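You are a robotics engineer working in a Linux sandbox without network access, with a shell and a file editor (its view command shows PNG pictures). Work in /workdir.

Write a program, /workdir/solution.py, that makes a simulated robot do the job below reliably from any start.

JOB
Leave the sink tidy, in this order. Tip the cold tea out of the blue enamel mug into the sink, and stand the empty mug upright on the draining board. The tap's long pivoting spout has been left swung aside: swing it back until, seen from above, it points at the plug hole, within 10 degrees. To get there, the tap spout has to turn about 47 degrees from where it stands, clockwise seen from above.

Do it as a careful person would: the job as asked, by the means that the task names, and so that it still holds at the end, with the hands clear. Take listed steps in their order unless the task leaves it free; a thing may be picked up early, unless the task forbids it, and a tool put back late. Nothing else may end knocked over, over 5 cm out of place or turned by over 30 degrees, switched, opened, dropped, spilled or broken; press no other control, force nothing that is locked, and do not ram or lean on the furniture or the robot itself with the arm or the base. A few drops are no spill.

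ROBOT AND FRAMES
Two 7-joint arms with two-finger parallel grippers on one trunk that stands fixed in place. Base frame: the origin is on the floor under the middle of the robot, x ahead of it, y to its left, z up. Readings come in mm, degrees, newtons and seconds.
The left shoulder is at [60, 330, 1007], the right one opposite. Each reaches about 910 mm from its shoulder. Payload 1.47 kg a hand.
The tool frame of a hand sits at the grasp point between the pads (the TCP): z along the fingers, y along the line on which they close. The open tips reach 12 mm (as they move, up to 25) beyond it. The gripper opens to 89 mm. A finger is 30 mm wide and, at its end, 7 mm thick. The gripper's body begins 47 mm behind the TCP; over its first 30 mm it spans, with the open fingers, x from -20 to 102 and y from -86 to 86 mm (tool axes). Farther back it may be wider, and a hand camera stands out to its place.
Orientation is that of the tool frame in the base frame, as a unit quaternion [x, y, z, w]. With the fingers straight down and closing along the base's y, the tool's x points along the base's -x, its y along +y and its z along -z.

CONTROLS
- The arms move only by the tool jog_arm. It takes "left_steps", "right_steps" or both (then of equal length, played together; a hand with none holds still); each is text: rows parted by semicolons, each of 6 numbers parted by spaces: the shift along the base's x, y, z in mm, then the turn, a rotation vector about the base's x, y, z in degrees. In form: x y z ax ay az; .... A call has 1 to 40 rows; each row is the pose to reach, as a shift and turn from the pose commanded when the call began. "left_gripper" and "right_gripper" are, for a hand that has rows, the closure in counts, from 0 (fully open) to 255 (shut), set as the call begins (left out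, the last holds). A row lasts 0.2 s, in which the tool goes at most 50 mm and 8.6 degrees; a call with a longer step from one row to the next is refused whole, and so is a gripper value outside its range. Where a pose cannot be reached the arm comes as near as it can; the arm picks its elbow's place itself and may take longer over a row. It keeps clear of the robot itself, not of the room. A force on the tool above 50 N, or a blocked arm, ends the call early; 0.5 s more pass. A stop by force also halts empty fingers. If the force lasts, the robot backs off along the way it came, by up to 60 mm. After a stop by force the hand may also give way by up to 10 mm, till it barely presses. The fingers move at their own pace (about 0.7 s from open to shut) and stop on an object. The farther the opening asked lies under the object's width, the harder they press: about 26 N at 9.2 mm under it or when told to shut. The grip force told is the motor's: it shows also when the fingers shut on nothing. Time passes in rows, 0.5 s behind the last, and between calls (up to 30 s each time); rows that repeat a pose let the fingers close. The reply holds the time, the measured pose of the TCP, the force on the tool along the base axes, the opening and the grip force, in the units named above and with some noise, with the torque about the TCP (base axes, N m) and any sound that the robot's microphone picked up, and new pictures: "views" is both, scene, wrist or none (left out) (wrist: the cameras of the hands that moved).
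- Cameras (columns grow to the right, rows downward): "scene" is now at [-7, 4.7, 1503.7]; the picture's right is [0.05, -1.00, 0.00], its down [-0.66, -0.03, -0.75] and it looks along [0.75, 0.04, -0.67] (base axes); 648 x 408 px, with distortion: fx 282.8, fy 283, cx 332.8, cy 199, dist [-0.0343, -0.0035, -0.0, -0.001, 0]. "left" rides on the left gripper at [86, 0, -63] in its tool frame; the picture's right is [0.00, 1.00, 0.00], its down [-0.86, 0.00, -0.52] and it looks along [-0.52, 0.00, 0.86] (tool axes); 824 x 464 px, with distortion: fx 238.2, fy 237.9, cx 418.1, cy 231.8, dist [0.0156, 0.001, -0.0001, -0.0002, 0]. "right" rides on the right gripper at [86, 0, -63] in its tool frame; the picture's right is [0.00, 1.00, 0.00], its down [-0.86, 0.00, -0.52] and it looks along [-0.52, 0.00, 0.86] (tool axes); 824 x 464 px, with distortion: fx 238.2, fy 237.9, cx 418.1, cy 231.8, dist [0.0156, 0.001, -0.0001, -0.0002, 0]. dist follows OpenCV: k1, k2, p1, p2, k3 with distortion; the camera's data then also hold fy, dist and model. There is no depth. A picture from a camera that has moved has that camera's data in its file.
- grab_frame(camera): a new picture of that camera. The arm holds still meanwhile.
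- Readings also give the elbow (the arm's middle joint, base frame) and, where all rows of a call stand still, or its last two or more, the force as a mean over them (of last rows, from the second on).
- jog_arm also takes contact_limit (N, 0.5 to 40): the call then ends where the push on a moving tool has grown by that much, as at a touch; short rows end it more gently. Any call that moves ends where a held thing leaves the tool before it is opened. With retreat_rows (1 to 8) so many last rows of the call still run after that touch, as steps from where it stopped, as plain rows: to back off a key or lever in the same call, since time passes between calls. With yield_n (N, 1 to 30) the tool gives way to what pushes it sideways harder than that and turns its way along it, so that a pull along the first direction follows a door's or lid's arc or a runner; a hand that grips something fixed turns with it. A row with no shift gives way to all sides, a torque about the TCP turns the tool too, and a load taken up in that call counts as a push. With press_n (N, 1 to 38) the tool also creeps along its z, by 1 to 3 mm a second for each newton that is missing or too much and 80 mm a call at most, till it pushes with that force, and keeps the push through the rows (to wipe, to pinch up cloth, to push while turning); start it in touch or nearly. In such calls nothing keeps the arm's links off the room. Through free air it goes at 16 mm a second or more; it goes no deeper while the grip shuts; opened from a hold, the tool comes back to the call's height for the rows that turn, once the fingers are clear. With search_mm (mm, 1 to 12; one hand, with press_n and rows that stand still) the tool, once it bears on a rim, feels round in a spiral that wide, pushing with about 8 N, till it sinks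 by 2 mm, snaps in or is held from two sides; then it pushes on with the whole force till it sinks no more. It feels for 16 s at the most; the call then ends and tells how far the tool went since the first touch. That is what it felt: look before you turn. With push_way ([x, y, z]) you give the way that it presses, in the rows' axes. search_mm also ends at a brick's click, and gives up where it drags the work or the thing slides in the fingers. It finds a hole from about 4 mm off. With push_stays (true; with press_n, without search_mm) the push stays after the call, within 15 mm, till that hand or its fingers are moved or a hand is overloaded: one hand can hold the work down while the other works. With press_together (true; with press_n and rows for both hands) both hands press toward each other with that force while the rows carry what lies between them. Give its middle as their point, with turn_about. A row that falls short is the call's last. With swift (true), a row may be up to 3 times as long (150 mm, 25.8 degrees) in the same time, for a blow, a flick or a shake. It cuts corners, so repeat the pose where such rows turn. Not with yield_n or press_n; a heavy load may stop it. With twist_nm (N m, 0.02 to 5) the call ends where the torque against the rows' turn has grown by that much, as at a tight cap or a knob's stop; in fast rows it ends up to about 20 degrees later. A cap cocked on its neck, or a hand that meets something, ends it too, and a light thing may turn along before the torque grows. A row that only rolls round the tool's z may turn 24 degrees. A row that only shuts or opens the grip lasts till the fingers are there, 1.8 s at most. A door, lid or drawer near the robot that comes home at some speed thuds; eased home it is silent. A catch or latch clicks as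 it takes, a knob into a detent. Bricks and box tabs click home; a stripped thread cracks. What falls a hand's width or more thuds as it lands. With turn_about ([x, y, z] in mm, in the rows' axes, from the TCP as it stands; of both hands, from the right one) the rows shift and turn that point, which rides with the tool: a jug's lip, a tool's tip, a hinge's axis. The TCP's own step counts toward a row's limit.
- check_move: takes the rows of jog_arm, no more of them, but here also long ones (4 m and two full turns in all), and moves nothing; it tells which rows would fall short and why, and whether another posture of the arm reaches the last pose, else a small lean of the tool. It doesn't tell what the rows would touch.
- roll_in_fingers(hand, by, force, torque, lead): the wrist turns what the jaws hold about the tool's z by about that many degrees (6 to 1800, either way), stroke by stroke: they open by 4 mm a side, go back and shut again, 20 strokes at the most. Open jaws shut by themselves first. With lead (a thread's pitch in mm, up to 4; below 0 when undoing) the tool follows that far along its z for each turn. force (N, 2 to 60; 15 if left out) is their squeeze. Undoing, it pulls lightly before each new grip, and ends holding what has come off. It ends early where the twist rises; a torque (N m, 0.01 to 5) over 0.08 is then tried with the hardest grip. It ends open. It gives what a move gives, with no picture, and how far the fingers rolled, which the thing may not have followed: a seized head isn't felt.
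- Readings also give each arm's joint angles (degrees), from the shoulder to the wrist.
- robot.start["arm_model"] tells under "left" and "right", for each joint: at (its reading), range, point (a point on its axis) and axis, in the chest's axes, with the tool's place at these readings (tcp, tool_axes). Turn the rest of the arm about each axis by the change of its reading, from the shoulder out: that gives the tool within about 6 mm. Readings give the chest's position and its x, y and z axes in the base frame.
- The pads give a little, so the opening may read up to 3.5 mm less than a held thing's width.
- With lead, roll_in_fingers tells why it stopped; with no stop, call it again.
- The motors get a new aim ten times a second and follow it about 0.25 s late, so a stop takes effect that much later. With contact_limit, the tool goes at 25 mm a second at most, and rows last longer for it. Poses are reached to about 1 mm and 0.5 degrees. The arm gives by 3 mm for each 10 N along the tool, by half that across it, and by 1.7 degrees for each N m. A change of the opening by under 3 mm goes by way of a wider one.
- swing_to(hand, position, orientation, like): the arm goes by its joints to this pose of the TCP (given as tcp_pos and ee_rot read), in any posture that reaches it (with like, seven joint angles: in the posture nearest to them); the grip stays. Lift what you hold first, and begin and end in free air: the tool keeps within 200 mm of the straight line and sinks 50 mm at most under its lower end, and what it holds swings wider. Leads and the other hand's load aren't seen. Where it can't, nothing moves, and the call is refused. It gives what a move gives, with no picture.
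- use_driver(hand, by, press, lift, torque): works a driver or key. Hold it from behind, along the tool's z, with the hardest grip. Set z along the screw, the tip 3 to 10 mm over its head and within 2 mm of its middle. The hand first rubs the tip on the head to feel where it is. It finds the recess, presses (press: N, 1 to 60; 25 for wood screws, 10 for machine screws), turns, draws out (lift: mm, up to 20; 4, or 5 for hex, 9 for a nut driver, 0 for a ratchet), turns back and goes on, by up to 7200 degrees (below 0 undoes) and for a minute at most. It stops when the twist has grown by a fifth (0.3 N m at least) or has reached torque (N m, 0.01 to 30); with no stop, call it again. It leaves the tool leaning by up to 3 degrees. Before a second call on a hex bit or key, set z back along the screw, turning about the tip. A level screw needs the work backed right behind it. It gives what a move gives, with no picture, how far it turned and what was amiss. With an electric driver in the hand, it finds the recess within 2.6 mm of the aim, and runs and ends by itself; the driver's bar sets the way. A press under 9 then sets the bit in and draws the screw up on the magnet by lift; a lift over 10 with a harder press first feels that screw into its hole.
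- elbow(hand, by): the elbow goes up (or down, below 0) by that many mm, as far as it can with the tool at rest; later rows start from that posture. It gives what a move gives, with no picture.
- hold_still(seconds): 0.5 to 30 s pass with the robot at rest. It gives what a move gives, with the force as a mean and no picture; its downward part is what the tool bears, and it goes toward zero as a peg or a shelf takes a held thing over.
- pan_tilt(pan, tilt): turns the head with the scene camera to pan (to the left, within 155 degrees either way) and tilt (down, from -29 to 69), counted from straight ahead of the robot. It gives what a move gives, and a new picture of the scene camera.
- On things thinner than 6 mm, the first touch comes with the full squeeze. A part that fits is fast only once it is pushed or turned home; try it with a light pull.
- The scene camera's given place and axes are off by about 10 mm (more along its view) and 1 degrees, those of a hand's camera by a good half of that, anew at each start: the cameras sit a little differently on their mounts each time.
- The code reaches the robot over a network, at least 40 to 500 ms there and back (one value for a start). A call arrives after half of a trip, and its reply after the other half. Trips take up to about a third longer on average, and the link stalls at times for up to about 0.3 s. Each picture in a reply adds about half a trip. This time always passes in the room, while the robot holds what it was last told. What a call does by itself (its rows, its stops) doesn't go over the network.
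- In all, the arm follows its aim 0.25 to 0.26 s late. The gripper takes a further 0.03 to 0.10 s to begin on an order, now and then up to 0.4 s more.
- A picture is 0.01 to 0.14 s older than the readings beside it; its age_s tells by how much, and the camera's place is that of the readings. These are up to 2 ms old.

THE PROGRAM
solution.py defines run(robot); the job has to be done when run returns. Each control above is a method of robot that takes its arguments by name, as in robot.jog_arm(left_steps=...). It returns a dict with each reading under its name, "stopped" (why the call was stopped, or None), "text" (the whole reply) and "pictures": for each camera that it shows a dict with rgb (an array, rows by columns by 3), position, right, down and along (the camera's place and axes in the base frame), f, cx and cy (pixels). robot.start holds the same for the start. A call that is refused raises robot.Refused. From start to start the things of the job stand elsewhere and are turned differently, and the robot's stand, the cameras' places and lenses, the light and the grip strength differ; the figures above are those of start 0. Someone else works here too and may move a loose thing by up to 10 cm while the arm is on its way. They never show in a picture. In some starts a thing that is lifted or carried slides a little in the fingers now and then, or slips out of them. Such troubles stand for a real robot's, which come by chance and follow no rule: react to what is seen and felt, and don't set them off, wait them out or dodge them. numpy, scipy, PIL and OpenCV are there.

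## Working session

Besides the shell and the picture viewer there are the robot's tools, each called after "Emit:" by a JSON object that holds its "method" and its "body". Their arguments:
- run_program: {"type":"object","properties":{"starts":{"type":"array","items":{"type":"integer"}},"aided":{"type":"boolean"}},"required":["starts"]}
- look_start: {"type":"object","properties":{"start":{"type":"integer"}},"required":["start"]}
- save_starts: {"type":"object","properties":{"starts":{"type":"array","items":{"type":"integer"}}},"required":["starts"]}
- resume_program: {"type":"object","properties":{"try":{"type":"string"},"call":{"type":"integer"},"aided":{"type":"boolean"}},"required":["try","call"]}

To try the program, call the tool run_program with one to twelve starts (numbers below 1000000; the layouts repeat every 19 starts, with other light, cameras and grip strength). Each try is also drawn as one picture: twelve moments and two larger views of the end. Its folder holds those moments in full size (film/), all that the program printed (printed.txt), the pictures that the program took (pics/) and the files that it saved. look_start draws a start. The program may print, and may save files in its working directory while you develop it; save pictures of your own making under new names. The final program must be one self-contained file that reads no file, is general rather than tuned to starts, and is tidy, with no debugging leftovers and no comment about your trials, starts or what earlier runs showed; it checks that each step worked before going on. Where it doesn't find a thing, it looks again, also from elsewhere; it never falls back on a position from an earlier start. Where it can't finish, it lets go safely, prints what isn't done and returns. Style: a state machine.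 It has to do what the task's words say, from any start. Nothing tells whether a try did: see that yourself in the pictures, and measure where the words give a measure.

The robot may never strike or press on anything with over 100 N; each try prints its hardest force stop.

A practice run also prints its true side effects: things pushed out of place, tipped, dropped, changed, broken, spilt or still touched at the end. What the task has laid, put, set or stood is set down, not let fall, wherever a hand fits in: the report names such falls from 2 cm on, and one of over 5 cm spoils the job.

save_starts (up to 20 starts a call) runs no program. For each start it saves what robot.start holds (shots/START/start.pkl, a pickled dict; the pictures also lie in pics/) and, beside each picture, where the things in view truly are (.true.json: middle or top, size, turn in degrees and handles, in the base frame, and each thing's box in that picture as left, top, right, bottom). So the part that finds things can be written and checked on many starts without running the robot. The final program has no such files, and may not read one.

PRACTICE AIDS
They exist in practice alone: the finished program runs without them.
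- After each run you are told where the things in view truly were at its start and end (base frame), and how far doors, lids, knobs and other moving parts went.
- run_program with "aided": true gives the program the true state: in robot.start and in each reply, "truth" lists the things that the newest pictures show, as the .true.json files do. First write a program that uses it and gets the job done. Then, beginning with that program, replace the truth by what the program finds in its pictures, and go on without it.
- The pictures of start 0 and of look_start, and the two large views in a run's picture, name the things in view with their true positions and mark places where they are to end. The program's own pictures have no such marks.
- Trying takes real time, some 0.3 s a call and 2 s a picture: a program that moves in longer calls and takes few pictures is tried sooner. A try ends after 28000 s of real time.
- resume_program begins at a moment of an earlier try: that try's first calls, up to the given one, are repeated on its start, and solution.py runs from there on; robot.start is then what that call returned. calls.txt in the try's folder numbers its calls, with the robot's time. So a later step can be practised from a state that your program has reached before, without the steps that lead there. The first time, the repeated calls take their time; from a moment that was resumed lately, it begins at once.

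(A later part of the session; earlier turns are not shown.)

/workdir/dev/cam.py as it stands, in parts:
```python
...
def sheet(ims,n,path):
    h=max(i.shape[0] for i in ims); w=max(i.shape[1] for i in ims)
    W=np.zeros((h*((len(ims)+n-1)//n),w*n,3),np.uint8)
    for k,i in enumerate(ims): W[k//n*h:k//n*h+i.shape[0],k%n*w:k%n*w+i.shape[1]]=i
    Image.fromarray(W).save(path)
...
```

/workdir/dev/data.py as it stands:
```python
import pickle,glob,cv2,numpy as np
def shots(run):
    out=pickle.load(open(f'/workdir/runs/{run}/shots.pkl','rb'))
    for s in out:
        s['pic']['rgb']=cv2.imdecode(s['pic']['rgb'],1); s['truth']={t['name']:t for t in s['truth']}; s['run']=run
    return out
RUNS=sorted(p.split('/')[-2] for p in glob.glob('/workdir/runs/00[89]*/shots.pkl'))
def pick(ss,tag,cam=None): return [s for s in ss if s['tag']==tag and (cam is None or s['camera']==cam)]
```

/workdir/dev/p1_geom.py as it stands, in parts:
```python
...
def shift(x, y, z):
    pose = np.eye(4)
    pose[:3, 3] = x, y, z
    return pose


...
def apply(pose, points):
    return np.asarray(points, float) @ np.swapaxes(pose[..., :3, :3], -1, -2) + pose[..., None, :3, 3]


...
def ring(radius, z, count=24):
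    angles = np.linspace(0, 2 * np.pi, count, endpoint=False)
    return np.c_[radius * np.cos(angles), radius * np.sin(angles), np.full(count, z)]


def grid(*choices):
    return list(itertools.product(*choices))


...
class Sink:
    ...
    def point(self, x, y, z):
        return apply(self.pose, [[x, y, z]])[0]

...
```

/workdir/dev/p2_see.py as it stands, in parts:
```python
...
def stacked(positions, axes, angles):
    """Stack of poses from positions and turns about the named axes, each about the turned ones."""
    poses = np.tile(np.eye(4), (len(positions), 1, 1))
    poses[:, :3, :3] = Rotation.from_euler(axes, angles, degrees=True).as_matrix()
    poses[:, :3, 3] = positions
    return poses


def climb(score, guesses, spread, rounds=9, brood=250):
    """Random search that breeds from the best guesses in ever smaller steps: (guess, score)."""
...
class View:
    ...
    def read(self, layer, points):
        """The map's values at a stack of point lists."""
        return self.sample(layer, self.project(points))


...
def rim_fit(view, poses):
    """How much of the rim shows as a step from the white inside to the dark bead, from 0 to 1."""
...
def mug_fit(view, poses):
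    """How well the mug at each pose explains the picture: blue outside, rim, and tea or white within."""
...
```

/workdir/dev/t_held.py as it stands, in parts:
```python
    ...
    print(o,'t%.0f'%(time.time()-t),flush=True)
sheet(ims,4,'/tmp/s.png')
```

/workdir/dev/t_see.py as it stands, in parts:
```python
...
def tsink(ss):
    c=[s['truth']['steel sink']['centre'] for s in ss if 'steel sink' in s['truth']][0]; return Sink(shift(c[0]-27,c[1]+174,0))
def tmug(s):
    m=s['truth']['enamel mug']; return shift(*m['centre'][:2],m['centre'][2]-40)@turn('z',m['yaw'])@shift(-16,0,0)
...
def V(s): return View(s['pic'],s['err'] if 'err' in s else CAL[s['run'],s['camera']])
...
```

Emit:
{"method": "run_program", "body": {"starts": [0,1,2,3,4,5], "aided": true}}

```text
start 0: the program ran to its end; ended at 209 s after 82 calls; force stops 0; side effects: spilled 12 ml or g; something was spilt; picture: runs/011_start0/film.png
truly, at the start (base frame, mm): enamel mug middle [737.0, 24.0, 680.0], turned -168.0 degrees; steel sink middle [647.0, 25.0, 762.0], turned -90.0 degrees; draining board top [575.0, -305.0, 794.0], turned -90.0 degrees; tap spout middle [745.0, 42.0, 961.0], turned to 40.0 degrees (shut 0.0, open 40.0)
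truly, at the end (base frame, mm): enamel mug middle [512.0, -222.0, 834.0], turned 70.0 degrees; steel sink middle [647.0, 25.0, 762.0], turned -90.0 degrees; draining board top [575.0, -305.0, 794.0], turned -90.0 degrees; tap spout middle [758.0, 109.0, 961.0], turned to -7.4 degrees (shut 0.0, open 40.0)
truly, parts that move: tap spout turns from 0 (shut) to 40 (open) degrees: 40 at the start, -7.4 to 40 on the way, -7.4 at the end; tap lever turns from 0 (shut) to 80 (open) degrees: -0 at the start, -0 to -0 on the way, -0 at the end; stickered sink door turns from 0 (shut) to 88 (open) degrees: 0 at the start, 0 to 0 on the way, 0 at the end; sink drawer slides from 0 (shut) to 330 (open) mm: 0 at the start, 0 to 0 on the way, 0 at the end; hand gel pump slides from 0 (shut) to 12 (open) mm: -0 at the start, -0 to -0 on the way, -0 at the end; foam soap pump slides from 0 (shut) to 14 (open) mm: -0 at the start, -0 to -0 on the way, -0 at the end
an 0 axis 0 [0.96, 0.15, -0.14, 0.07] cpu 2.1
       truth [623.0, 362.0, 680.0] 115.0 0
       find_mug #14 [622.7 361.5 680. ] local [  8.1 150.9 640. ] handle 116 lean 0 axis 0 [1.04, 0.33, -0.23, 0.0] cpu 2.2
       truth [623.0, 362.0, 680.0] 115.0 0
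       find_mug #15 [623.7 362.3 680. ] local [  8.4 151.3 640. ] handle 113 lean 0 axis 0 [0.98, 0.5, -0.23, 0.0] cpu 2.0
 105.2 == PICK_UP
       touch False [626.9 311.1 699.3] left [-0.6  0.7  0.7] [0.0, -0.3, -0.3]
       truth [623.0, 362.0, 680.0] 115.0 0
       find_held_mug #16 [624.  362.6 679.4] lean 1 depth 19 slant 20 moved 3 w 46.9 [0.77] cpu 0.4
 114.0 == CHECK_HOLD
       truth [626.0, 361.0, 704.0] 110.0 1
       find_held_mug #17 [625.  360.1 703.5] lean 1 depth 20 slant 19 moved 5 w 9.6 [0.83] cpu 0.4
 114.0 == POUR
       truth [527.0, 149.0, 750.0] 133.0 7
       find_held_mug #18 [529.  148.6 749.3] lean 9 depth 18 slant 10 moved 13 w 8.3 [0.85] cpu 0.4
 135.1 == CHECK_HOLD
       truth [527.0, 149.0, 749.0] 133.0 7
       find_held_mug #19 [528.5 148.1 748.9] lean 7 depth 20 slant 13 moved 5 w 8.3 [0.84] cpu 0.3
       shows_tea #19 False 0.00  cpu 0.0
 135.1 == STAND_ON_BOARD
       truth [512.0, -220.0, 875.0] 69.0 1
       find_held_mug #20 [ 513.8 -222.5  874.1] lean 2 depth 19 slant 10 moved 5 w 8.3 [0.83] cpu 0.4
       touch True [ 478.  -260.1  855. ] left [  1.2   0.9 -25.2] [-0.2, 0.4, -0.3]
 153.9 == FIND_MUG
       truth [512.0, -222.0, 834.0] 70.0 0
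       find_mug #21 [ 517.7 -223.4  834. ] local [-114.8 -432.3  794. ] handle 54 lean 0 axis 0 [0.62, 0.34, 1.15, 0.5] cpu 1.8
 164.1 == CHECK_SPOUT
       truth [512.0, -222.0, 834.0] 70.0 0
       find_sink #22 [622.1 195.1] 0.3 [1.18] cpu 0.1
       find_spout #22 None  cpu 0.0
       truth [512.0, -222.0, 834.0] 70.0 0
       find_sink #23 [619.2 200.5] 0.4 [1.13] cpu 0.1
       find_spout #23 193.3 off 46.4  cpu 0.0
 176.4 == SWING_SPOUT
       plan_swing #23 left margin 36  cpu 0.2
       touch False [706.7  35.3 964.6] left [-0.2 -0.1  2.1] [0.3, -0.3, -0.5]
       touch False [725.2 132.8 967.9] left [-1.6 -0.5 -1.1] [-2.1, 0.6, 0.7]
 199.5 == CHECK_SPOUT
       truth [512.0, -222.0, 834.0] 70.0 0
       find_sink #24 [621.8 194.9] 0.4 [1.19] cpu 0.1
       find_spout #24 144.4 off -2.5  cpu 0.0
 202.0 == FIND_MUG
       truth [512.0, -222.0, 834.0] 70.0 0
       find_mug #25 [ 516.4 -222.1  834. ] local [-116.4 -430.2  794. ] handle 61 lean 0 axis 0 [0.7, 0.29, 1.13, 0.5] cpu 2.0
 204.3 == RETIRE
The sink is tidy.

start 1: the program ran to its end; ended at 221 s after 93 calls; force stops 0; side effects: none; picture: runs/011_start1/film.png
truly, at the start (base frame, mm): enamel mug middle [678.0, 94.0, 680.0], turned -14.0 degrees; steel sink middle [647.0, 75.0, 762.0], turned -90.0 degrees; draining board top [575.0, -255.0, 794.0], turned -90.0 degrees; tap spout middle [745.0, 92.0, 961.0], turned to 40.0 degrees (shut 0.0, open 40.0)
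truly, at the end (base frame, mm): enamel mug middle [589.0, -231.0, 834.0], turned -37.0 degrees; steel sink middle [647.0, 75.0, 762.0], turned -90.0 degrees; draining board top [575.0, -255.0, 794.0], turned -90.0 degrees; tap spout middle [758.0, 159.0, 961.0], turned to -6.9 degrees (shut 0.0, open 40.0)
truly, parts that move: tap spout turns from 0 (shut) to 40 (open) degrees: 40 at the start, -6.9 to 40.7 on the way, -6.9 at the end; tap lever turns from 0 (shut) to 80 (open) degrees: -0 at the start, -0 to -0 on the way, -0 at the end; sink drawer slides from 0 (shut) to 330 (open) mm: 0 at the start, 0 to 0 on the way, 0 at the end; centre sink door turns from 0 (shut) to 100 (open) degrees: 0 at the start, 0 to 0 on the way, 0 at the end; hand gel pump slides from 0 (shut) to 12 (open) mm: -0 at the start, -0 to -0 on the way, -0 at the end; foam soap pump slides from 0 (shut) to 14 (open) mm: -0 at the start, -0 to -0 on the way, -0 at the end
3.1
       truth [563.0, 120.0, 680.0] -25.0 0
       find_mug #16 [567.6 117.8 680. ] local [ -70.8 -121.4  640. ] handle -28 lean 0 axis 0 [0.79, 0.04, -0.08, 0.08] cpu 2.2
       truth [563.0, 120.0, 680.0] -25.0 0
       find_mug #17 [565.3 119.4 680. ] local [ -73.3 -120.3  640. ] handle -26 lean 0 axis 0 [0.95, 0.33, -0.2, 0.01] cpu 2.2
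       truth [563.0, 120.0, 680.0] -25.0 0
       find_mug #18 [565.7 120.3 680. ] local [ -73.  -119.8  640. ] handle -24 lean 0 axis 0 [0.9, 0.5, -0.21, 0.0] cpu 2.0
 124.8 == PICK_UP
       touch False [559.7 160.9 699.9] left [-0.5  1.   0.1] [-0.1, 0.0, 0.5]
       truth [563.0, 120.0, 680.0] -25.0 0
       find_held_mug #19 [566.8 119.2 680.2] lean 2 depth 20 slant 18 moved 4 w 46.8 [0.8] cpu 0.4
 132.3 == CHECK_HOLD
       truth [568.0, 123.0, 705.0] -17.0 2
       find_held_mug #20 [570.7 119.5 704.9] lean 1 depth 20 slant 18 moved 8 w 9.0 [0.89] cpu 0.4
 132.3 == POUR
       truth [557.0, 362.0, 750.0] -34.0 3
       find_held_mug #21 [558.3 358.  749.4] lean 0 depth 19 slant 18 moved 1 w 9.0 [0.9] cpu 0.4
 152.2 == CHECK_HOLD
       truth [556.0, 361.0, 751.0] -34.0 3
       find_held_mug #22 [558.3 357.4 750.9] lean 0 depth 20 slant 18 moved 1 w 9.0 [0.89] cpu 0.4
       shows_tea #22 False 0.00  cpu 0.0
 152.2 == STAND_ON_BOARD
       truth [589.0, -231.0, 874.0] -36.0 3
       find_held_mug #23 [ 590.6 -234.4  874.5] lean 1 depth 20 slant 18 moved 1 w 9.0 [0.9] cpu 0.4
       touch True [ 595.8 -191.   855. ] left [ -1.2   1.1 -25.6] [0.6, -0.8, 0.2]
 173.1 == FIND_MUG
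       truth [589.0, -231.0, 834.0] -37.0 0
       find_mug #24 [ 594.3 -230.1  834. ] local [ -43.7 -466.7  794. ] handle -39 lean 0 axis 0 [0.71, 0.34, 1.16, 0.48] cpu 2.3
 180.8 == CHECK_SPOUT
       truth [589.0, -231.0, 834.0] -37.0 0
       find_sink #25 [624.9 246.8] 0.4 [1.08] cpu 0.1
       find_spout #25 193.1 off 46.3  cpu 0.0
 185.1 == SWING_SPOUT
       plan_swing #25 left margin 37  cpu 0.2
       touch False [710.9  81.6 965.3] left [1.2 0.3 1.5] [0.6, -0.9, 0.1]
       touch False [729.8 178.6 967.7] left [-0.6  0.  -1. ] [-1.4, 0.1, 0.3]
 206.1 == CHECK_SPOUT
       truth [589.0, -231.0, 834.0] -37.0 0
       find_sink #26 [623.  246.5] 0.5 [1.05] cpu 0.1
       find_spout #26 145.4 off -1.5  cpu 0.0
 214.4 == FIND_MUG
       truth [589.0, -231.0, 834.0] -37.0 0
       find_mug #27 [ 595.1 -228.9  834. ] local [ -44.8 -465.6  794. ] handle -36 lean 0 axis 0 [0.64, 0.25, 1.2, 0.48] cpu 2.1
 216.5 == RETIRE
The sink is tidy.

start 2: the program ran to its end; ended at 225 s after 87 calls; force stops 0; side effects: none; picture: runs/011_start2/film.png
truly, at the start (base frame, mm): enamel mug middle [483.0, 250.0, 680.0], turned 3.0 degrees; steel sink middle [647.0, 25.0, 762.0], turned -90.0 degrees; draining board top [575.0, -305.0, 794.0], turned -90.0 degrees; tap spout middle [745.0, 42.0, 961.0], turned to 40.0 degrees (shut 0.0, open 40.0)
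truly, at the end (base frame, mm): enamel mug middle [547.0, -278.0, 834.0], turned -28.0 degrees; steel sink middle [647.0, 25.0, 762.0], turned -90.0 degrees; draining board top [575.0, -305.0, 794.0], turned -90.0 degrees; tap spout middle [756.0, 105.0, 961.0], turned to -4.2 degrees (shut 0.0, open 40.0)
truly, parts that move: tap spout turns from 0 (shut) to 40 (open) degrees: 40 at the start, -4.2 to 40 on the way, -4.2 at the end; tap lever turns from 0 (shut) to 80 (open) degrees: -0 at the start, -0 to -0 on the way, -0 at the end; stickered sink door turns from 0 (shut) to 88 (open) degrees: 0 at the start, 0 to 0 on the way, 0 at the end; centre sink door turns from 0 (shut) to 100 (open) degrees: 0 at the start, 0 to 0 on the way, 0 at the end; sink drawer slides from 0 (shut) to 330 (open) mm: 0 at the start, 0 to 0 on the way, 0 at the end; hand gel pump slides from 0 (shut) to 12 (open) mm: -0 at the start, -0 to -0 on the way, -0 at the end; foam soap pump slides from 0 (shut) to 14 (open) mm: -0 at the start, -0 to -0 on the way, -0 at the end
2.9
       truth [559.0, 75.0, 680.0] -12.0 0
       find_mug #15 [560.4  76.9 680. ] local [ -70.9 -119.4  640. ] handle -10 lean 0 axis 0 [0.93, 0.11, 0.0, 0.15] cpu 2.2
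       truth [559.0, 75.0, 680.0] -12.0 0
       find_mug #16 [561.1  75.7 680. ] local [ -69.9 -119.1  640. ] handle -15 lean 0 axis 0 [1.0, 0.35, -0.2, 0.03] cpu 2.0
       truth [559.0, 75.0, 680.0] -12.0 0
       find_mug #17 [561.6  75.3 680. ] local [ -69.5 -119.6  640. ] handle -15 lean 0 axis 0 [0.91, 0.48, -0.2, 0.0] cpu 2.4
 128.3 == PICK_UP
       touch False [562.9 111.1 699.7] left [-0.1  0.2  0.3] [-0.6, -0.2, 0.2]
       truth [559.0, 75.0, 680.0] -12.0 0
       find_held_mug #18 [562.   76.1 679.7] lean 2 depth 21 slant 23 moved 3 w 47.0 [0.78] cpu 0.4
 136.7 == CHECK_HOLD
       truth [564.0, 78.0, 706.0] -6.0 2
       find_held_mug #19 [566.   77.9 705.4] lean 3 depth 22 slant 23 moved 8 w 9.0 [0.82] cpu 0.4
 136.7 == POUR
       truth [629.0, 298.0, 749.0] -16.0 1
       find_held_mug #20 [632.1 297.1 749.3] lean 1 depth 22 slant 22 moved 1 w 9.0 [0.85] cpu 0.4
 157.9 == CHECK_HOLD
       truth [630.0, 297.0, 752.0] -16.0 2
       find_held_mug #21 [632.1 296.2 751.3] lean 1 depth 21 slant 22 moved 2 w 9.0 [0.84] cpu 0.4
       shows_tea #21 False 0.00  cpu 0.0
 157.9 == STAND_ON_BOARD
       truth [546.0, -278.0, 877.0] -31.0 1
       find_held_mug #22 [ 548.1 -279.   876.2] lean 0 depth 21 slant 22 moved 1 w 9.0 [0.84] cpu 0.4
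       touch True [ 559.8 -246.5  852.7] left [  0.1   0.  -25.8] [1.1, 0.3, 0.3]
 179.7 == FIND_MUG
       truth [547.0, -278.0, 834.0] -28.0 0
       find_mug #23 [ 548.  -278.8  834. ] local [ -80.7 -469.5  794. ] handle -31 lean 0 axis 0 [0.61, 0.3, 1.22, 0.5] cpu 1.8
 188.2 == CHECK_SPOUT
       truth [547.0, -278.0, 834.0] -28.0 0
       find_sink #24 [614.8 196.2] 0.5 [1.11] cpu 0.1
       find_spout #24 192.4 off 45.5  cpu 0.0
 192.5 == SWING_SPOUT
       plan_swing #24 left margin 37  cpu 0.3
       touch False [701.   32.6 966.9] left [ 0.9  0.5 -0.2] [-0.5, -0.3, -1.1]
       touch False [719.3 128.3 967.3] left [-0.1 -0.1 -0.6] [-0.4, -0.6, 1.4]
 215.1 == CHECK_SPOUT
       truth [547.0, -278.0, 834.0] -28.0 0
       find_sink #25 [614.4 194.7] 0.7 [1.12] cpu 0.1
       find_spout #25 147.0 off -0.2  cpu 0.0
 217.5 == FIND_MUG
       truth [547.0, -278.0, 834.0] -28.0 0
       find_mug #26 [ 548.4 -277.8  834. ] local [ -86.  -464.2  794. ] handle -27 lean 0 axis 0 [0.63, 0.31, 1.21, 0.52] cpu 2.0
 220.0 == RETIRE
The sink is tidy.

start 3: the program ran to its end; ended at 256 s after 94 calls; force stops 0; side effects: none; picture: runs/011_start3/film.png
truly, at the start (base frame, mm): enamel mug middle [553.0, 11.0, 680.0], turned 69.0 degrees; steel sink middle [597.0, 25.0, 762.0], turned -90.0 degrees; draining board top [525.0, -305.0, 794.0], turned -90.0 degrees; tap spout middle [695.0, 42.0, 961.0], turned to 40.0 degrees (shut 0.0, open 40.0)
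truly, at the end (base frame, mm): enamel mug middle [477.0, -274.0, 834.0], turned -4.0 degrees; steel sink middle [597.0, 25.0, 762.0], turned -90.0 degrees; draining board top [525.0, -305.0, 794.0], turned -90.0 degrees; tap spout middle [706.0, 106.0, 961.0], turned to -4.4 degrees (shut 0.0, open 40.0)
truly, parts that move: tap spout turns from 0 (shut) to 40 (open) degrees: 40 at the start, -4.4 to 40.3 on the way, -4.4 at the end; tap lever turns from 0 (shut) to 80 (open) degrees: -0 at the start, -0 to -0 on the way, -0 at the end; hand gel pump slides from 0 (shut) to 12 (open) mm: -0 at the start, -0 to -0 on the way, -0 at the end; sink drawer slides from 0 (shut) to 330 (open) mm: 0 at the start, 0 to 0 on the way, 0 at the end; centre sink door turns from 0 (shut) to 100 (open) degrees: 0 at the start, 0 to 0 on the way, 0 at the end; foam soap pump slides from 0 (shut) to 14 (open) mm: -0 at the start, -0 to -0 on the way, -0 at the end
 20 facing 40  cpu 3.8
       truth [514.0, 86.0, 680.0] 58.0 0
       find_mug #17 [517.7  90.5 680. ] local [ -66.8 -118.5  640. ] handle 59 lean 0 axis 0 [0.92, 0.24, 0.15, 0.24] cpu 2.3
       truth [514.0, 86.0, 680.0] 58.0 0
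       find_mug #18 [516.   88.9 680. ] local [ -68.1 -120.3  640. ] handle 60 lean 0 axis 0 [0.98, 0.32, -0.18, 0.13] cpu 1.9
       truth [514.0, 86.0, 680.0] 58.0 0
       find_mug #19 [516.6  87.7 680. ] local [ -68.4 -121.   640. ] handle 57 lean 0 axis 0 [0.93, 0.44, -0.2, 0.09] cpu 2.3
 158.4 == PICK_UP
       touch False [530.4  48.  699.4] left [ 0.7 -1.1  0.6] [-0.9, 0.5, 0.3]
       truth [514.0, 86.0, 680.0] 58.0 0
       find_held_mug #20 [519.7  88.5 681.6] lean 4 depth 21 slant 17 moved 7 w 47.6 [0.75] cpu 0.4
 167.2 == CHECK_HOLD
       truth [518.0, 86.0, 706.0] 52.0 2
       find_held_mug #21 [522.4  90.5 707.7] lean 3 depth 21 slant 17 moved 10 w 9.8 [0.82] cpu 0.4
 167.2 == POUR
       truth [542.0, 171.0, 827.0] 90.0 4
       find_held_mug #22 [544. 177. 830.] lean 1 depth 22 slant 17 moved 2 w 9.8 [0.84] cpu 0.4
 188.2 == CHECK_HOLD
       truth [543.0, 170.0, 829.0] 92.0 2
       find_held_mug #23 [543.2 174.5 829.2] lean 1 depth 19 slant 16 moved 4 w 9.5 [0.83] cpu 0.4
       shows_tea #23 False 0.00  cpu 0.0
 188.2 == STAND_ON_BOARD
       truth [477.0, -272.0, 911.0] -4.0 5
       find_held_mug #24 [ 482.5 -275.4  913.1] lean 8 depth 21 slant 8 moved 11 w 7.9 [0.83] cpu 0.4
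       touch True [ 447.7 -305.7  854.1] left [  0.   -0.6 -25.5] [0.9, -0.6, -1.1]
 209.7 == FIND_MUG
       truth [477.0, -274.0, 834.0] -4.0 0
       find_mug #25 [ 479.8 -272.1  834. ] local [-116.3 -465.4  794. ] handle -5 lean 0 axis 0 [0.68, 0.29, 1.09, 0.55] cpu 2.2
 217.9 == CHECK_SPOUT
       truth [477.0, -274.0, 834.0] -4.0 0
       find_sink #26 [564.5 194.7] 1.0 [1.13] cpu 0.1
       find_spout #26 192.8 off 45.4  cpu 0.0
 222.6 == SWING_SPOUT
       plan_swing #26 left margin 36  cpu 0.2
       touch False [652.4  30.9 966.7] left [0.5 1.6 0. ] [0.6, -0.3, 0.0]
       touch False [669.3 129.  966.2] left [ 0.2 -1.4  0.5] [-0.3, 0.3, 0.1]
 245.5 == CHECK_SPOUT
       truth [477.0, -274.0, 834.0] -4.0 0
       find_sink #27 [565.6 197.4] 0.6 [1.1] cpu 0.1
       find_spout #27 147.8 off 0.7  cpu 0.0
 248.0 == FIND_MUG
       truth [477.0, -274.0, 834.0] -4.0 0
       find_mug #28 [ 480.2 -271.4  834. ] local [-106.6 -466.7  794. ] handle -3 lean 0 axis 0 [0.67, 0.27, 1.08, 0.53] cpu 1.8
 250.7 == RETIRE
The sink is tidy.

start 4: the program ran to its end; ended at 183 s after 79 calls; force stops 0; side effects: none; picture: runs/011_start4/film.png
truly, at the start (base frame, mm): enamel mug middle [480.0, 143.0, 680.0], turned 175.0 degrees; steel sink middle [597.0, -25.0, 762.0], turned -90.0 degrees; draining board top [525.0, -355.0, 794.0], turned -90.0 degrees; tap spout middle [695.0, -8.0, 961.0], turned to 40.0 degrees (shut 0.0, open 40.0)
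truly, at the end (base frame, mm): enamel mug middle [491.0, -275.0, 834.0], turned 101.0 degrees; steel sink middle [597.0, -25.0, 762.0], turned -90.0 degrees; draining board top [525.0, -355.0, 794.0], turned -90.0 degrees; tap spout middle [706.0, 55.0, 961.0], turned to -4.3 degrees (shut 0.0, open 40.0); hand gel pump middle [814.0, -379.0, 1019.0], slid to -0.0 (shut 0.0, open 12.0)
truly, parts that move: tap spout turns from 0 (shut) to 40 (open) degrees: 40 at the start, -4.3 to 40 on the way, -4.3 at the end; hand gel pump slides from 0 (shut) to 12 (open) mm: -0 at the start, -0 to -0 on the way, -0 at the end; tap lever turns from 0 (shut) to 80 (open) degrees: -0 at the start, -0 to -0 on the way, -0 at the end; stickered sink door turns from 0 (shut) to 88 (open) degrees: 0 at the start, 0 to 0 on the way, 0 at the end; sink drawer slides from 0 (shut) to 330 (open) mm: 0 at the start, 0 to 0 on the way, 0 at the end; foam soap pump slides from 0 (shut) to 14 (open) mm: -0 at the start, -0 to -0 on the way, -0 at the end
pu 3.5
       truth [550.0, 312.0, 680.0] -178.0 0
       find_mug #13 [551.5 311.5 680. ] local [ -0.4 166.  640. ] handle 178 lean 0 axis 0 [0.85, 0.13, -0.12, 0.12] cpu 2.2
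       truth [550.0, 312.0, 680.0] -178.0 0
       find_mug #14 [550.5 311.3 680. ] local [ -1.4 166.2 640. ] handle 180 lean 0 axis 0 [0.99, 0.31, -0.23, 0.0] cpu 2.2
       truth [550.0, 312.0, 680.0] -178.0 0
       find_mug #15 [550.7 309.4 680. ] local [ -1.2 165.3 640. ] handle -177 lean 0 axis 0 [0.93, 0.49, -0.23, 0.01] cpu 2.1
  93.9 == PICK_UP
       touch False [560.6 274.8 699.3] left [-0.3  0.   0.7] [0.6, -0.7, 0.3]
       truth [550.0, 312.0, 680.0] -178.0 0
       find_held_mug #16 [551.2 309.3 679.8] lean 1 depth 20 slant 21 moved 1 w 46.8 [0.75] cpu 0.4
 101.7 == CHECK_HOLD
       truth [554.0, 311.0, 707.0] 174.0 1
       find_held_mug #17 [555.7 307.3 706.7] lean 0 depth 22 slant 20 moved 9 w 9.1 [0.79] cpu 0.4
 101.7 == POUR
       truth [459.0, 89.0, 749.0] -170.0 2
       find_held_mug #18 [461.2  85.7 748.1] lean 2 depth 21 slant 18 moved 3 w 8.8 [0.83] cpu 0.4
 121.9 == CHECK_HOLD
       truth [459.0, 87.0, 749.0] -169.0 4
       find_held_mug #19 [460.2  84.9 748.9] lean 3 depth 20 slant 17 moved 3 w 8.2 [0.82] cpu 0.3
       shows_tea #19 False 0.00  cpu 0.0
 121.9 == STAND_ON_BOARD
       truth [492.0, -274.0, 874.0] 102.0 5
       find_held_mug #20 [ 490.7 -274.6  872.6] lean 4 depth 21 slant 13 moved 6 w 7.8 [0.83] cpu 0.4
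       touch True [ 457.4 -290.6  852.6] left [  0.6   0.4 -23.2] [0.5, -0.6, 0.8]
 139.0 == FIND_MUG
       truth [491.0, -275.0, 834.0] 101.0 0
       find_mug #21 [ 491.1 -273.8  834. ] local [ -77.8 -433.2  794. ] handle 109 lean 0 axis 0 [0.62, 0.33, 1.14, 0.5] cpu 2.0
 148.7 == CHECK_SPOUT
       truth [491.0, -275.0, 834.0] 101.0 0
       find_sink #22 [570.  142.8] 1.0 [1.2] cpu 0.1
       find_spout #22 191.3 off 43.8  cpu 0.0
 152.8 == SWING_SPOUT
       plan_swing #22 left margin 37  cpu 0.2
       touch False [657.  -16.  965.9] left [0.9 0.2 0.9] [0.6, 0.2, 1.0]
       touch False [675.2  75.8 966.7] left [-0.1  0.   0. ] [0.0, -1.1, 0.1]
 174.0 == CHECK_SPOUT
       truth [491.0, -275.0, 834.0] 101.0 0
       find_sink #23 [569.3 141.8] 1.2 [1.23] cpu 0.1
       find_spout #23 147.4 off -0.2  cpu 0.0
 176.2 == FIND_MUG
       truth [491.0, -275.0, 834.0] 101.0 0
       find_mug #24 [ 490.4 -274.   834. ] local [ -82. -429.  794.] handle 112 lean 0 axis 0 [0.61, 0.28, 1.17, 0.51] cpu 1.9
 178.3 == RETIRE
The sink is tidy.

start 5: the program ran to its end; ended at 137 s after 53 calls; force stops 0; side effects: mug tipped; spilled 4 ml or g; mug was dropped, not set down; something was spilt; picture: runs/011_start5/film.png
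truly, at the start (base frame, mm): enamel mug middle [597.0, -73.0, 680.0], turned -59.0 degrees; steel sink middle [647.0, -25.0, 762.0], turned -90.0 degrees; draining board top [575.0, -355.0, 794.0], turned -90.0 degrees; tap spout middle [745.0, -8.0, 961.0], turned to 40.0 degrees (shut 0.0, open 40.0)
truly, at the end (base frame, mm): enamel mug middle [531.0, 399.0, 696.0], turned -1.0 degrees; steel sink middle [647.0, -25.0, 762.0], turned -90.0 degrees; draining board top [575.0, -355.0, 794.0], turned -90.0 degrees; tap spout middle [745.0, -8.0, 961.0], turned to 40.0 degrees (shut 0.0, open 40.0)
truly, parts that move: tap spout turns from 0 (shut) to 40 (open) degrees: 40 at the start, 40 to 40 on the way, 40 at the end; tap lever turns from 0 (shut) to 80 (open) degrees: -0 at the start, -0 to -0 on the way, -0 at the end; hand gel pump slides from 0 (shut) to 12 (open) mm: -0 at the start, -0 to -0 on the way, -0 at the end; sink drawer slides from 0 (shut) to 330 (open) mm: 0 at the start, 0 to 0 on the way, 0 at the end; centre sink door turns from 0 (shut) to 100 (open) degrees: 0 at the start, 0 to 0 on the way, 0 at the end; foam soap pump slides from 0 (shut) to 14 (open) mm: -0 at the start, -0 to -0 on the way, -0 at the end
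4.5 == FIND_MUG
       truth [597.0, -73.0, 680.0] -59.0 0
       find_mug #6 [597.  -69.3 680. ] local [ -28.6 -200.7  640. ] handle -63 lean 0 axis 0 [0.71, 0.3, 0.15, 0.2] cpu 2.4
  31.8 == REACH
       plan_grasp #6 right margin 34 slant 20 facing 27  cpu 3.7
       truth [597.0, -73.0, 680.0] -59.0 0
       find_mug #7 [596.3 -73.4 680. ] local [ -30.  -205.1  640. ] handle -60 lean 0 axis 0 [1.12, 0.28, 0.08, 0.2] cpu 2.1
       truth [597.0, -73.0, 680.0] -59.0 0
       find_mug #8 [595.3 -72.8 680. ] local [ -30.6 -204.2  640. ] handle -62 lean 0 axis 0 [1.2, 0.39, -0.17, 0.16] cpu 2.4
       truth [597.0, -73.0, 680.0] -59.0 0
       find_mug #9 [595.3 -71.9 680. ] local [ -30.2 -203.2  640. ] handle -63 lean 0 axis 0 [1.03, 0.55, -0.19, 0.1] cpu 2.2
  58.7 == PICK_UP
       touch False [571.4 -25.6 700.8] left [ 0.3  0.  -0.8] [0.8, 0.3, 0.0]
       truth [597.0, -73.0, 680.0] -59.0 0
       find_held_mug #10 [594.6 -72.4 679.4] lean 1 depth 19 slant 21 moved 4 w 47.1 [0.72] cpu 0.5
  67.0 == CHECK_HOLD
       truth [598.0, -68.0, 703.0] -55.0 1
       find_held_mug #11 [595.1 -68.7 702.6] lean 3 depth 20 slant 22 moved 4 w 9.1 [0.82] cpu 0.4
  67.0 == POUR
       truth [527.0, 242.0, 790.0] -33.0 2
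       find_held_mug #12 [525.4 241.3 789.2] lean 1 depth 20 slant 21 moved 2 w 9.1 [0.85] cpu 0.4
       DROP at 57.5
POUR: injected drop
  82.4 == RECOVER
  89.4 == FIND_MUG
       truth [531.0, 399.0, 696.0] -1.0 88
       find_mug #13 None [0.59, 0.51, 0.16, 0.2] cpu 2.0
       truth [531.0, 399.0, 696.0] -1.0 88
       find_mug #14 [530.6 400.2 698. ] local [-79.1 215.5 681.6] handle 8 lean 88 axis 104 [0.38, 0.76, 0.27, 0.16] cpu 2.1
 100.2 == REACH
       plan_grasp #14 None  cpu 0.2
REACH: there is no room to grip the mug
 104.4 == RECOVER
 106.3 == FIND_MUG
       truth [531.0, 399.0, 696.0] -1.0 88
       find_mug #15 [527.3 416.3 698.4] local [-67.  306.1 681.6] handle 150 lean 88 axis -112 [0.61, 0.5, 0.16, 0.21] cpu 2.1
 110.3 == REACH
       plan_grasp #15 None  cpu 4.5
REACH: there is no room to grip the mug
 115.3 == RECOVER
 121.5 == FIND_MUG
       truth [531.0, 399.0, 696.0] -1.0 88
       find_mug #16 [526.4 417.2 698.4] local [-68.3 307.2 681.6] handle 151 lean 88 axis -111 [0.64, 0.51, 0.16, 0.2] cpu 1.8
 125.3 == REACH
       plan_grasp #16 None  cpu 5.3
REACH: there is no room to grip the mug
 129.9 == RECOVER
 136.9 == RETIRE
Not done: emptying the mug; standing it on the draining board; swinging the spout over the plug hole.
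```

```bash
cd /workdir/runs; for s in 0 1 2 3 4; do echo "--- $s"; grep -A24 DROP 011_start$s/printed.txt | grep -v "==" | cut -c1-150 | head -$([ $s = 0 -o $s = 4 ] && echo 5 || echo 19); done
```

```text
--- 0
       DROP at 43.125
POUR: injected drop
       truth [623.0, 362.0, 680.0] 115.0 0
       find_mug #12 [628.4 361.  680. ] local [ 13.3 150.1 640. ] handle 114 lean 0 axis 0 [0.71, 0.48, 0.18, 0.2] cpu 1.9
       plan_grasp #12 left margin 36 slant 20 facing -6  cpu 3.7
--- 1
       DROP at 86.25
POUR: injected drop
       truth [563.0, 371.0, 819.0] -9.0 84
       find_held_mug #12 [565.  371.4 817.9] lean 83 depth 15 slant 11 moved 15 w 8.3 [0.9] cpu 0.5
The mug needs a new grip.
       truth [567.0, 123.0, 716.0] -23.0 1
       find_held_mug #13 [573.  124.2 717.2] lean 3 depth 16 slant 8 moved 7 w 8.3 [0.88] cpu 0.4
       touch True [564.3 159.4 704.7] left [ -0.2  -0.3 -26. ] [0.0, -0.3, -0.5]
       truth [563.0, 120.0, 680.0] -25.0 0
       find_mug #14 [636.5 231.2 680. ] local [ -2.1  -9.8 640. ] handle -22 lean 0 axis 0 [0.71, 0.26, 0.17, 0.24] cpu 2.1
       plan_grasp #14 left margin 36 slant 20 facing -7  cpu 3.8
       truth [563.0, 120.0, 680.0] -25.0 0
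       find_mug #15 [568.1 119.9 680. ] local [ -70.2 -119.3  640. ] handle -28 lean 0 axis 0 [0.78, 0.37, -0.09, 0.11] cpu 2.1
The mug is not as it was seen before.
       plan_grasp #15 left margin 30 slant 20 facing -13  cpu 3.1
       truth [563.0, 120.0, 680.0] -25.0 0
       find_mug #16 [567.6 117.8 680. ] local [ -70.8 -121.4  640. ] handle -28 lean 0 axis 0 [0.79, 0.04, -0.08, 0.08] cpu 2.2
       truth [563.0, 120.0, 680.0] -25.0 0
       find_mug #17 [565.3 119.4 680. ] local [ -73.3 -120.3  640. ] handle -26 lean 0 axis 0 [0.95, 0.33, -0.2, 0.01] cpu 2.2
--- 2
       DROP at 86.25
POUR: injected drop
       truth [596.0, 177.0, 910.0] 77.0 81
       find_held_mug #12 [596.8 180.  908.3] lean 80 depth 16 slant 5 moved 10 w 6.8 [1.0] cpu 0.4
The mug needs a new grip.
       truth [559.0, 76.0, 716.0] -11.0 2
       find_held_mug #13 [561.3  78.8 714.1] lean 0 depth 15 slant 5 moved 1 w 6.8 [0.95] cpu 0.4
       touch True [568.2  50.1 704.4] left [ -0.6  -0.5 -24.3] [-0.7, 1.3, 0.0]
       truth [559.0, 75.0, 680.0] -12.0 0
       find_mug #14 [558.1  74.1 680. ] local [ -73.1 -121.5  640. ] handle -13 lean 0 axis 0 [0.75, 0.37, 0.15, 0.23] cpu 2.2
       plan_grasp #14 left margin 36 slant 20 facing -28  cpu 2.9
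       truth [559.0, 75.0, 680.0] -12.0 0
       find_mug #15 [560.4  76.9 680. ] local [ -70.9 -119.4  640. ] handle -10 lean 0 axis 0 [0.93, 0.11, 0.0, 0.15] cpu 2.2
       truth [559.0, 75.0, 680.0] -12.0 0
       find_mug #16 [561.1  75.7 680. ] local [ -69.9 -119.1  640. ] handle -15 lean 0 axis 0 [1.0, 0.35, -0.2, 0.03] cpu 2.0
       truth [559.0, 75.0, 680.0] -12.0 0
       find_mug #17 [561.6  75.3 680. ] local [ -69.5 -119.6  640. ] handle -15 lean 0 axis 0 [0.91, 0.48, -0.2, 0.0] cpu 2.4
       touch False [562.9 111.1 699.7] left [-0.1  0.2  0.3] [-0.6, -0.2, 0.2]
       truth [559.0, 75.0, 680.0] -12.0 0
--- 3
       DROP at 71.875
POUR: injected drop
       truth [498.0, 230.0, 898.0] 14.0 73
       find_held_mug #13 [499.9 232.2 896. ] lean 72 depth 11 slant 3 moved 21 w 7.9 [0.92] cpu 0.4
The mug needs a new grip.
       truth [510.0, 89.0, 717.0] 57.0 2
       find_held_mug #14 [510.8  92.6 716.5] lean 1 depth 13 slant 4 moved 5 w 7.9 [0.97] cpu 0.4
       touch True [481.7 102.2 706.4] left [ -0.6  -0.9 -25. ] [-0.4, -0.5, 1.2]
       truth [514.0, 86.0, 680.0] 58.0 0
       find_mug #15 [556.4 171.  680. ] local [-11.6 -10.6 640. ] handle -116 lean 0 axis 0 [0.64, 0.29, 0.19, 0.25] cpu 2.1
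       plan_grasp #15 right margin 36 slant 20 facing 49  cpu 3.8
       truth [514.0, 86.0, 680.0] 58.0 0
       find_mug #16 [517.3  92.6 680. ] local [ -68.  -115.8  640. ] handle 55 lean 0 axis 0 [0.76, 0.25, 0.02, 0.25] cpu 2.1
The mug is not as it was seen before.
       plan_grasp #16 right margin 36 slant 20 facing 40  cpu 3.8
       truth [514.0, 86.0, 680.0] 58.0 0
       find_mug #17 [517.7  90.5 680. ] local [ -66.8 -118.5  640. ] handle 59 lean 0 axis 0 [0.92, 0.24, 0.15, 0.24] cpu 2.3
       truth [514.0, 86.0, 680.0] 58.0 0
       find_mug #18 [516.   88.9 680. ] local [ -68.1 -120.3  640. ] handle 60 lean 0 axis 0 [0.98, 0.32, -0.18, 0.13] cpu 1.9
--- 4
       DROP at 43.125
POUR: injected drop
       truth [550.0, 312.0, 680.0] -178.0 0
       find_mug #12 [550.8 310.  680. ] local [ -1.2 166.4 640. ] handle -175 lean 0 axis 0 [0.73, 0.48, 0.19, 0.25] cpu 2.0
       plan_grasp #12 left margin 36 slant 20 facing -10  cpu 3.5
```

```bash
cd /workdir/dev; export OMP_NUM_THREADS=1; cat > t_v.py <<'E'
from t_see import *; from cam import sheet
ims=[]
for r,ks in (('011_start5',(6,13,14)),('011_start1',(10,11,12)),('011_start1',(13,14,15))):
    ss=shots(r)
    for k in ks: im=ss[k]['pic']['rgb'][:, 90:730].copy(); cv2.putText(im,f"{r} {k} {ss[k]['tag']}",(3,14),0,.5,(255,255,0)); ims.append(im)
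sheet(ims,3,'/tmp/s.png')
E
python t_v.py
```

```text
(no output)
```

View /tmp/s.png

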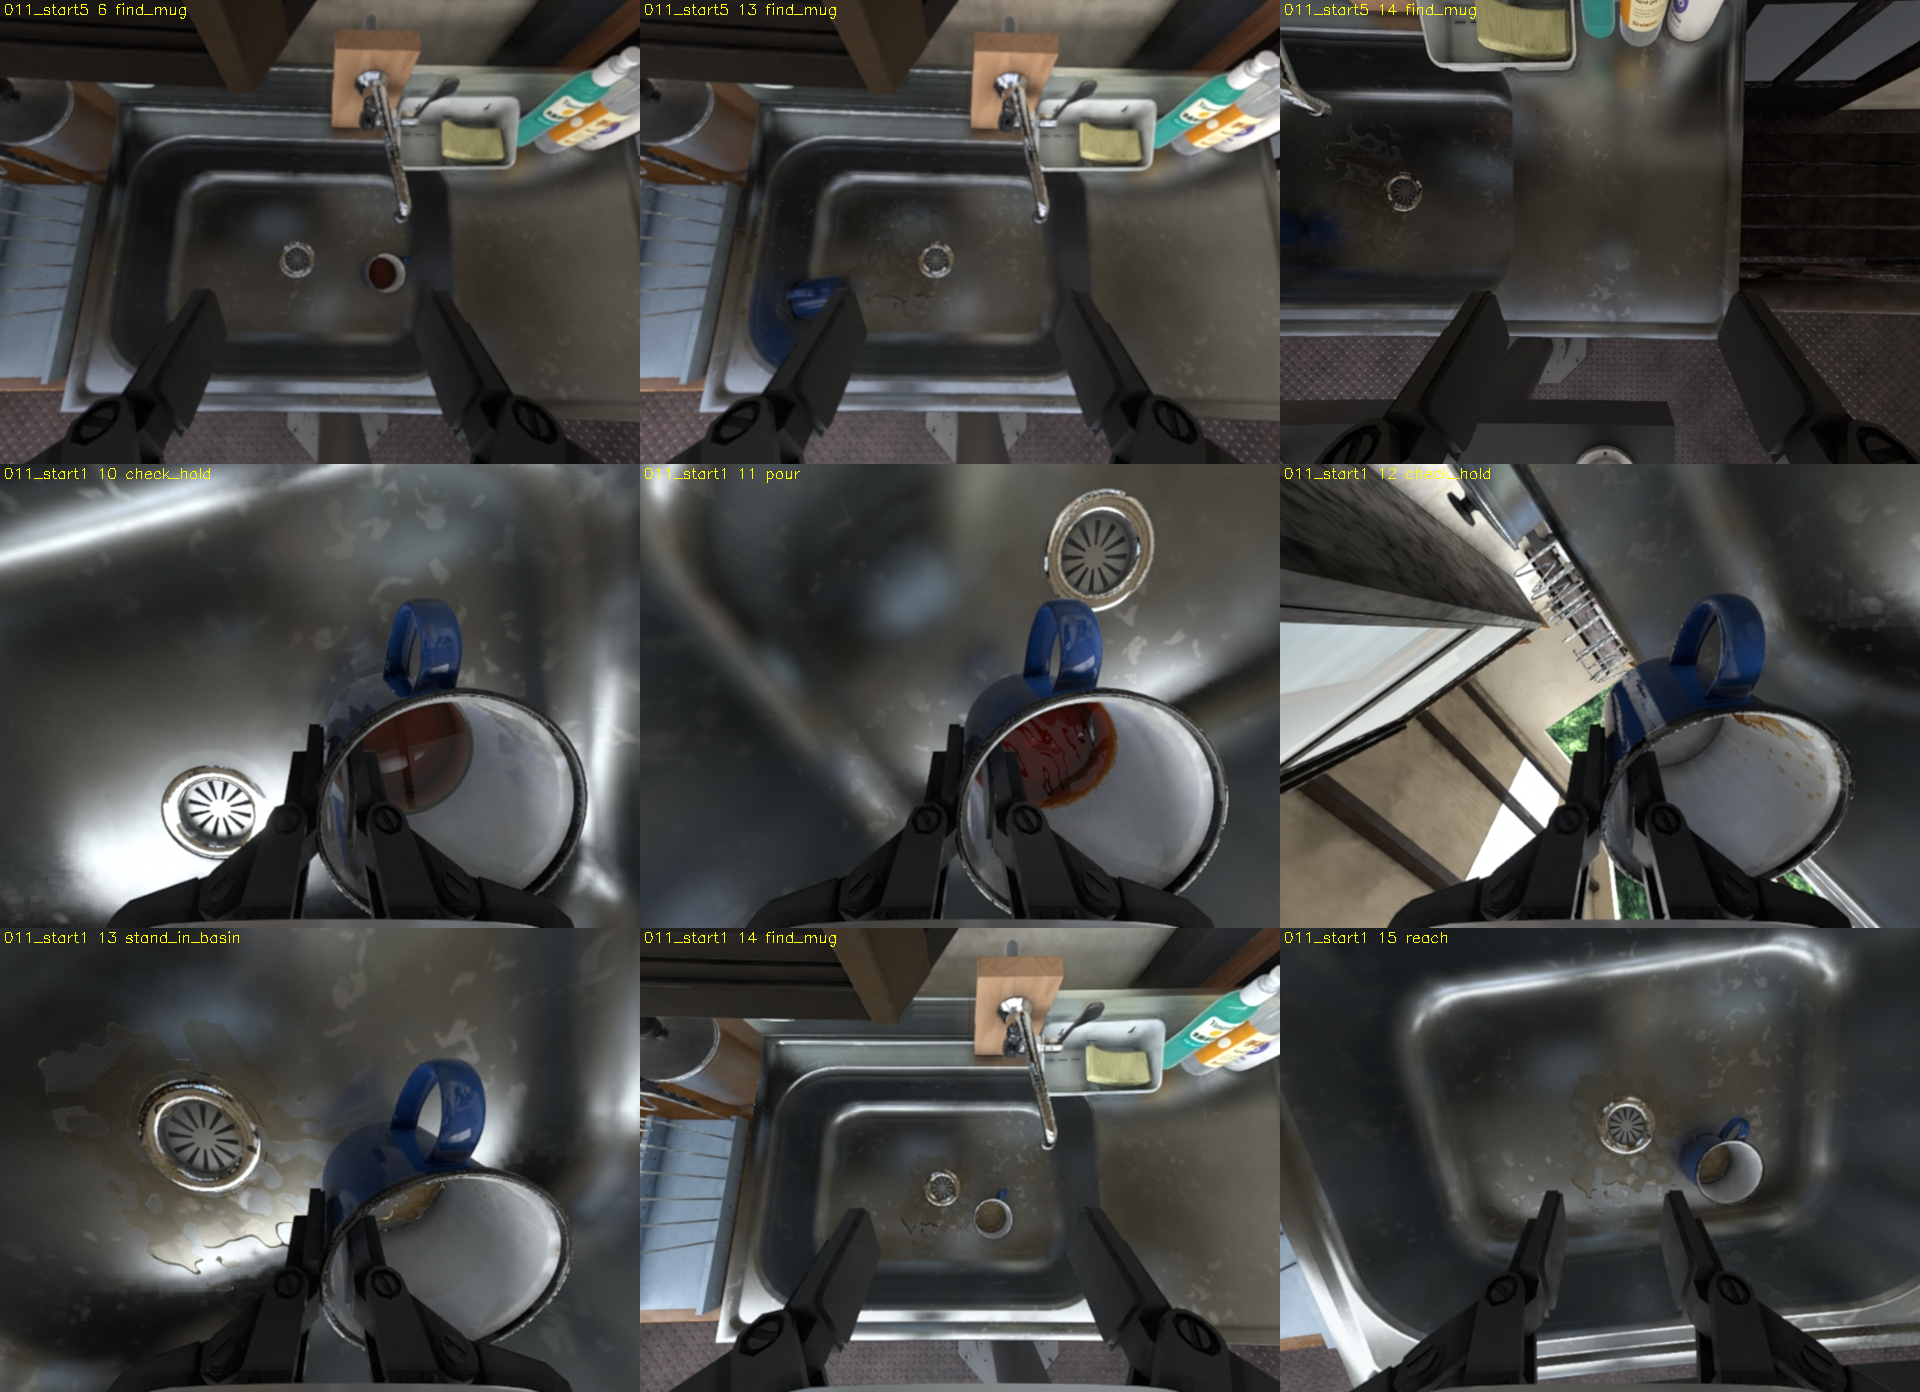

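```bash
cd /workdir/dev; export OMP_NUM_THREADS=1; cat > t_feat.py <<'E'
import t_see
from t_see import *
runs=sorted(p.split('/')[-2] for p in glob.glob('/workdir/runs/01[01]*/shots.pkl'))
def local(v,P0):
    f=lambda g:mug_fit(v,stacked(np.c_[g,np.zeros(len(g))],'z',np.zeros((len(g),1)))@P0)
    g,val=climb(f,grid(range(-16,17,4),range(-16,17,4)),(2,2),rounds=5,brood=60); return shift(*g,0)@P0
def feats(v,P):
    P=P[None]; out=[mug_fit(v,P)[0],rim_fit(v,P)[0]]
    for R in (14,22,30,36):
        l=v.read(v.light,apply(P,ring(R,80,32)))[0]; out.append(np.median(np.abs(l-np.roll(l,1)))*3)
    a=v.read(v.light,apply(P,ring(35,80,32)))[0]; b=v.read(v.light,apply(P,ring(54,80,32)))[0]; out.append(np.median(a-b))
    return np.array(out)*100
T=[];F=[]
for r in runs+RUNS:
    ss=shots(r); S=tsink(ss)
    for k,sh in enumerate(ss):
        if sh['tag'] not in('find_mug','reach','entry','survey','near') or sh['camera']=='scene' or (sh['tag']=='survey' and (sh['camera']!='left' or r not in RUNS)): continue
        v=V(sh); m=sh['truth'].get('enamel mug')
        if m and m['tilt']==0: T.append(feats(v,local(v,tmug(sh))))
        plug=S.point(0,0,640); c=plug+(v.position-plug)*80/(v.position[2]-640); P=shift(c[0],c[1],640)
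        if m is None or np.hypot(*(tmug(sh)[:2,3]-c[:2]))>95: F.append(feats(v,local(v,P)))
T=np.array(T);F=np.array(F); print(len(T),len(F))
print('true',np.percentile(T,[0,5,50,95,100],0).astype(int)); F=F[F[:,0]>40]; print('false',len(F),np.percentile(F,[0,5,50,95,100],0).astype(int))
print(T[np.argsort(T[:,0])[:8]].astype(int)); print(F[np.argsort(-F[:,0])[:8]].astype(int))
E
python t_feat.py
```

```text
122 104
true [[ 58  56   2   3   6   6 -56]
 [ 72  61   3   7   9  10 -35]
 [101  83   9  12  14  17  31]
 [114  95  18  24  22  29  61]
 [120 100  25  33  29  35  78]]
false 34 [[40 50  6 18 17 21 32]
 [46 57  8 21 19 23 34]
 [59 68 17 34 29 33 44]
 [66 74 33 48 43 44 51]
 [68 75 35 55 46 47 55]]
[[58 60  4  6 13 14 28]
 [63 63  7 11 13 19 34]
 [66 70 13 20 26 21  8]
 [68 59  5  9 13 17 48]
 [69 67 20 19 20 23 32]
 [70 74 16 16 18 23 43]
 [72 73  3  8 11 12 28]
 [73 64  3  9 10 23 46]]
[[68 70 10 18 25 24 49]
 [66 71 16 36 25 44 45]
 [66 75 18 40 27 42 51]
 [65 67 10 21 27 34 44]
 [65 74 20 38 37 45 49]
 [63 67 11 23 28 32 44]
 [63 68 27 35 25 38 44]
 [62 66 15 34 41 40 41]]
```

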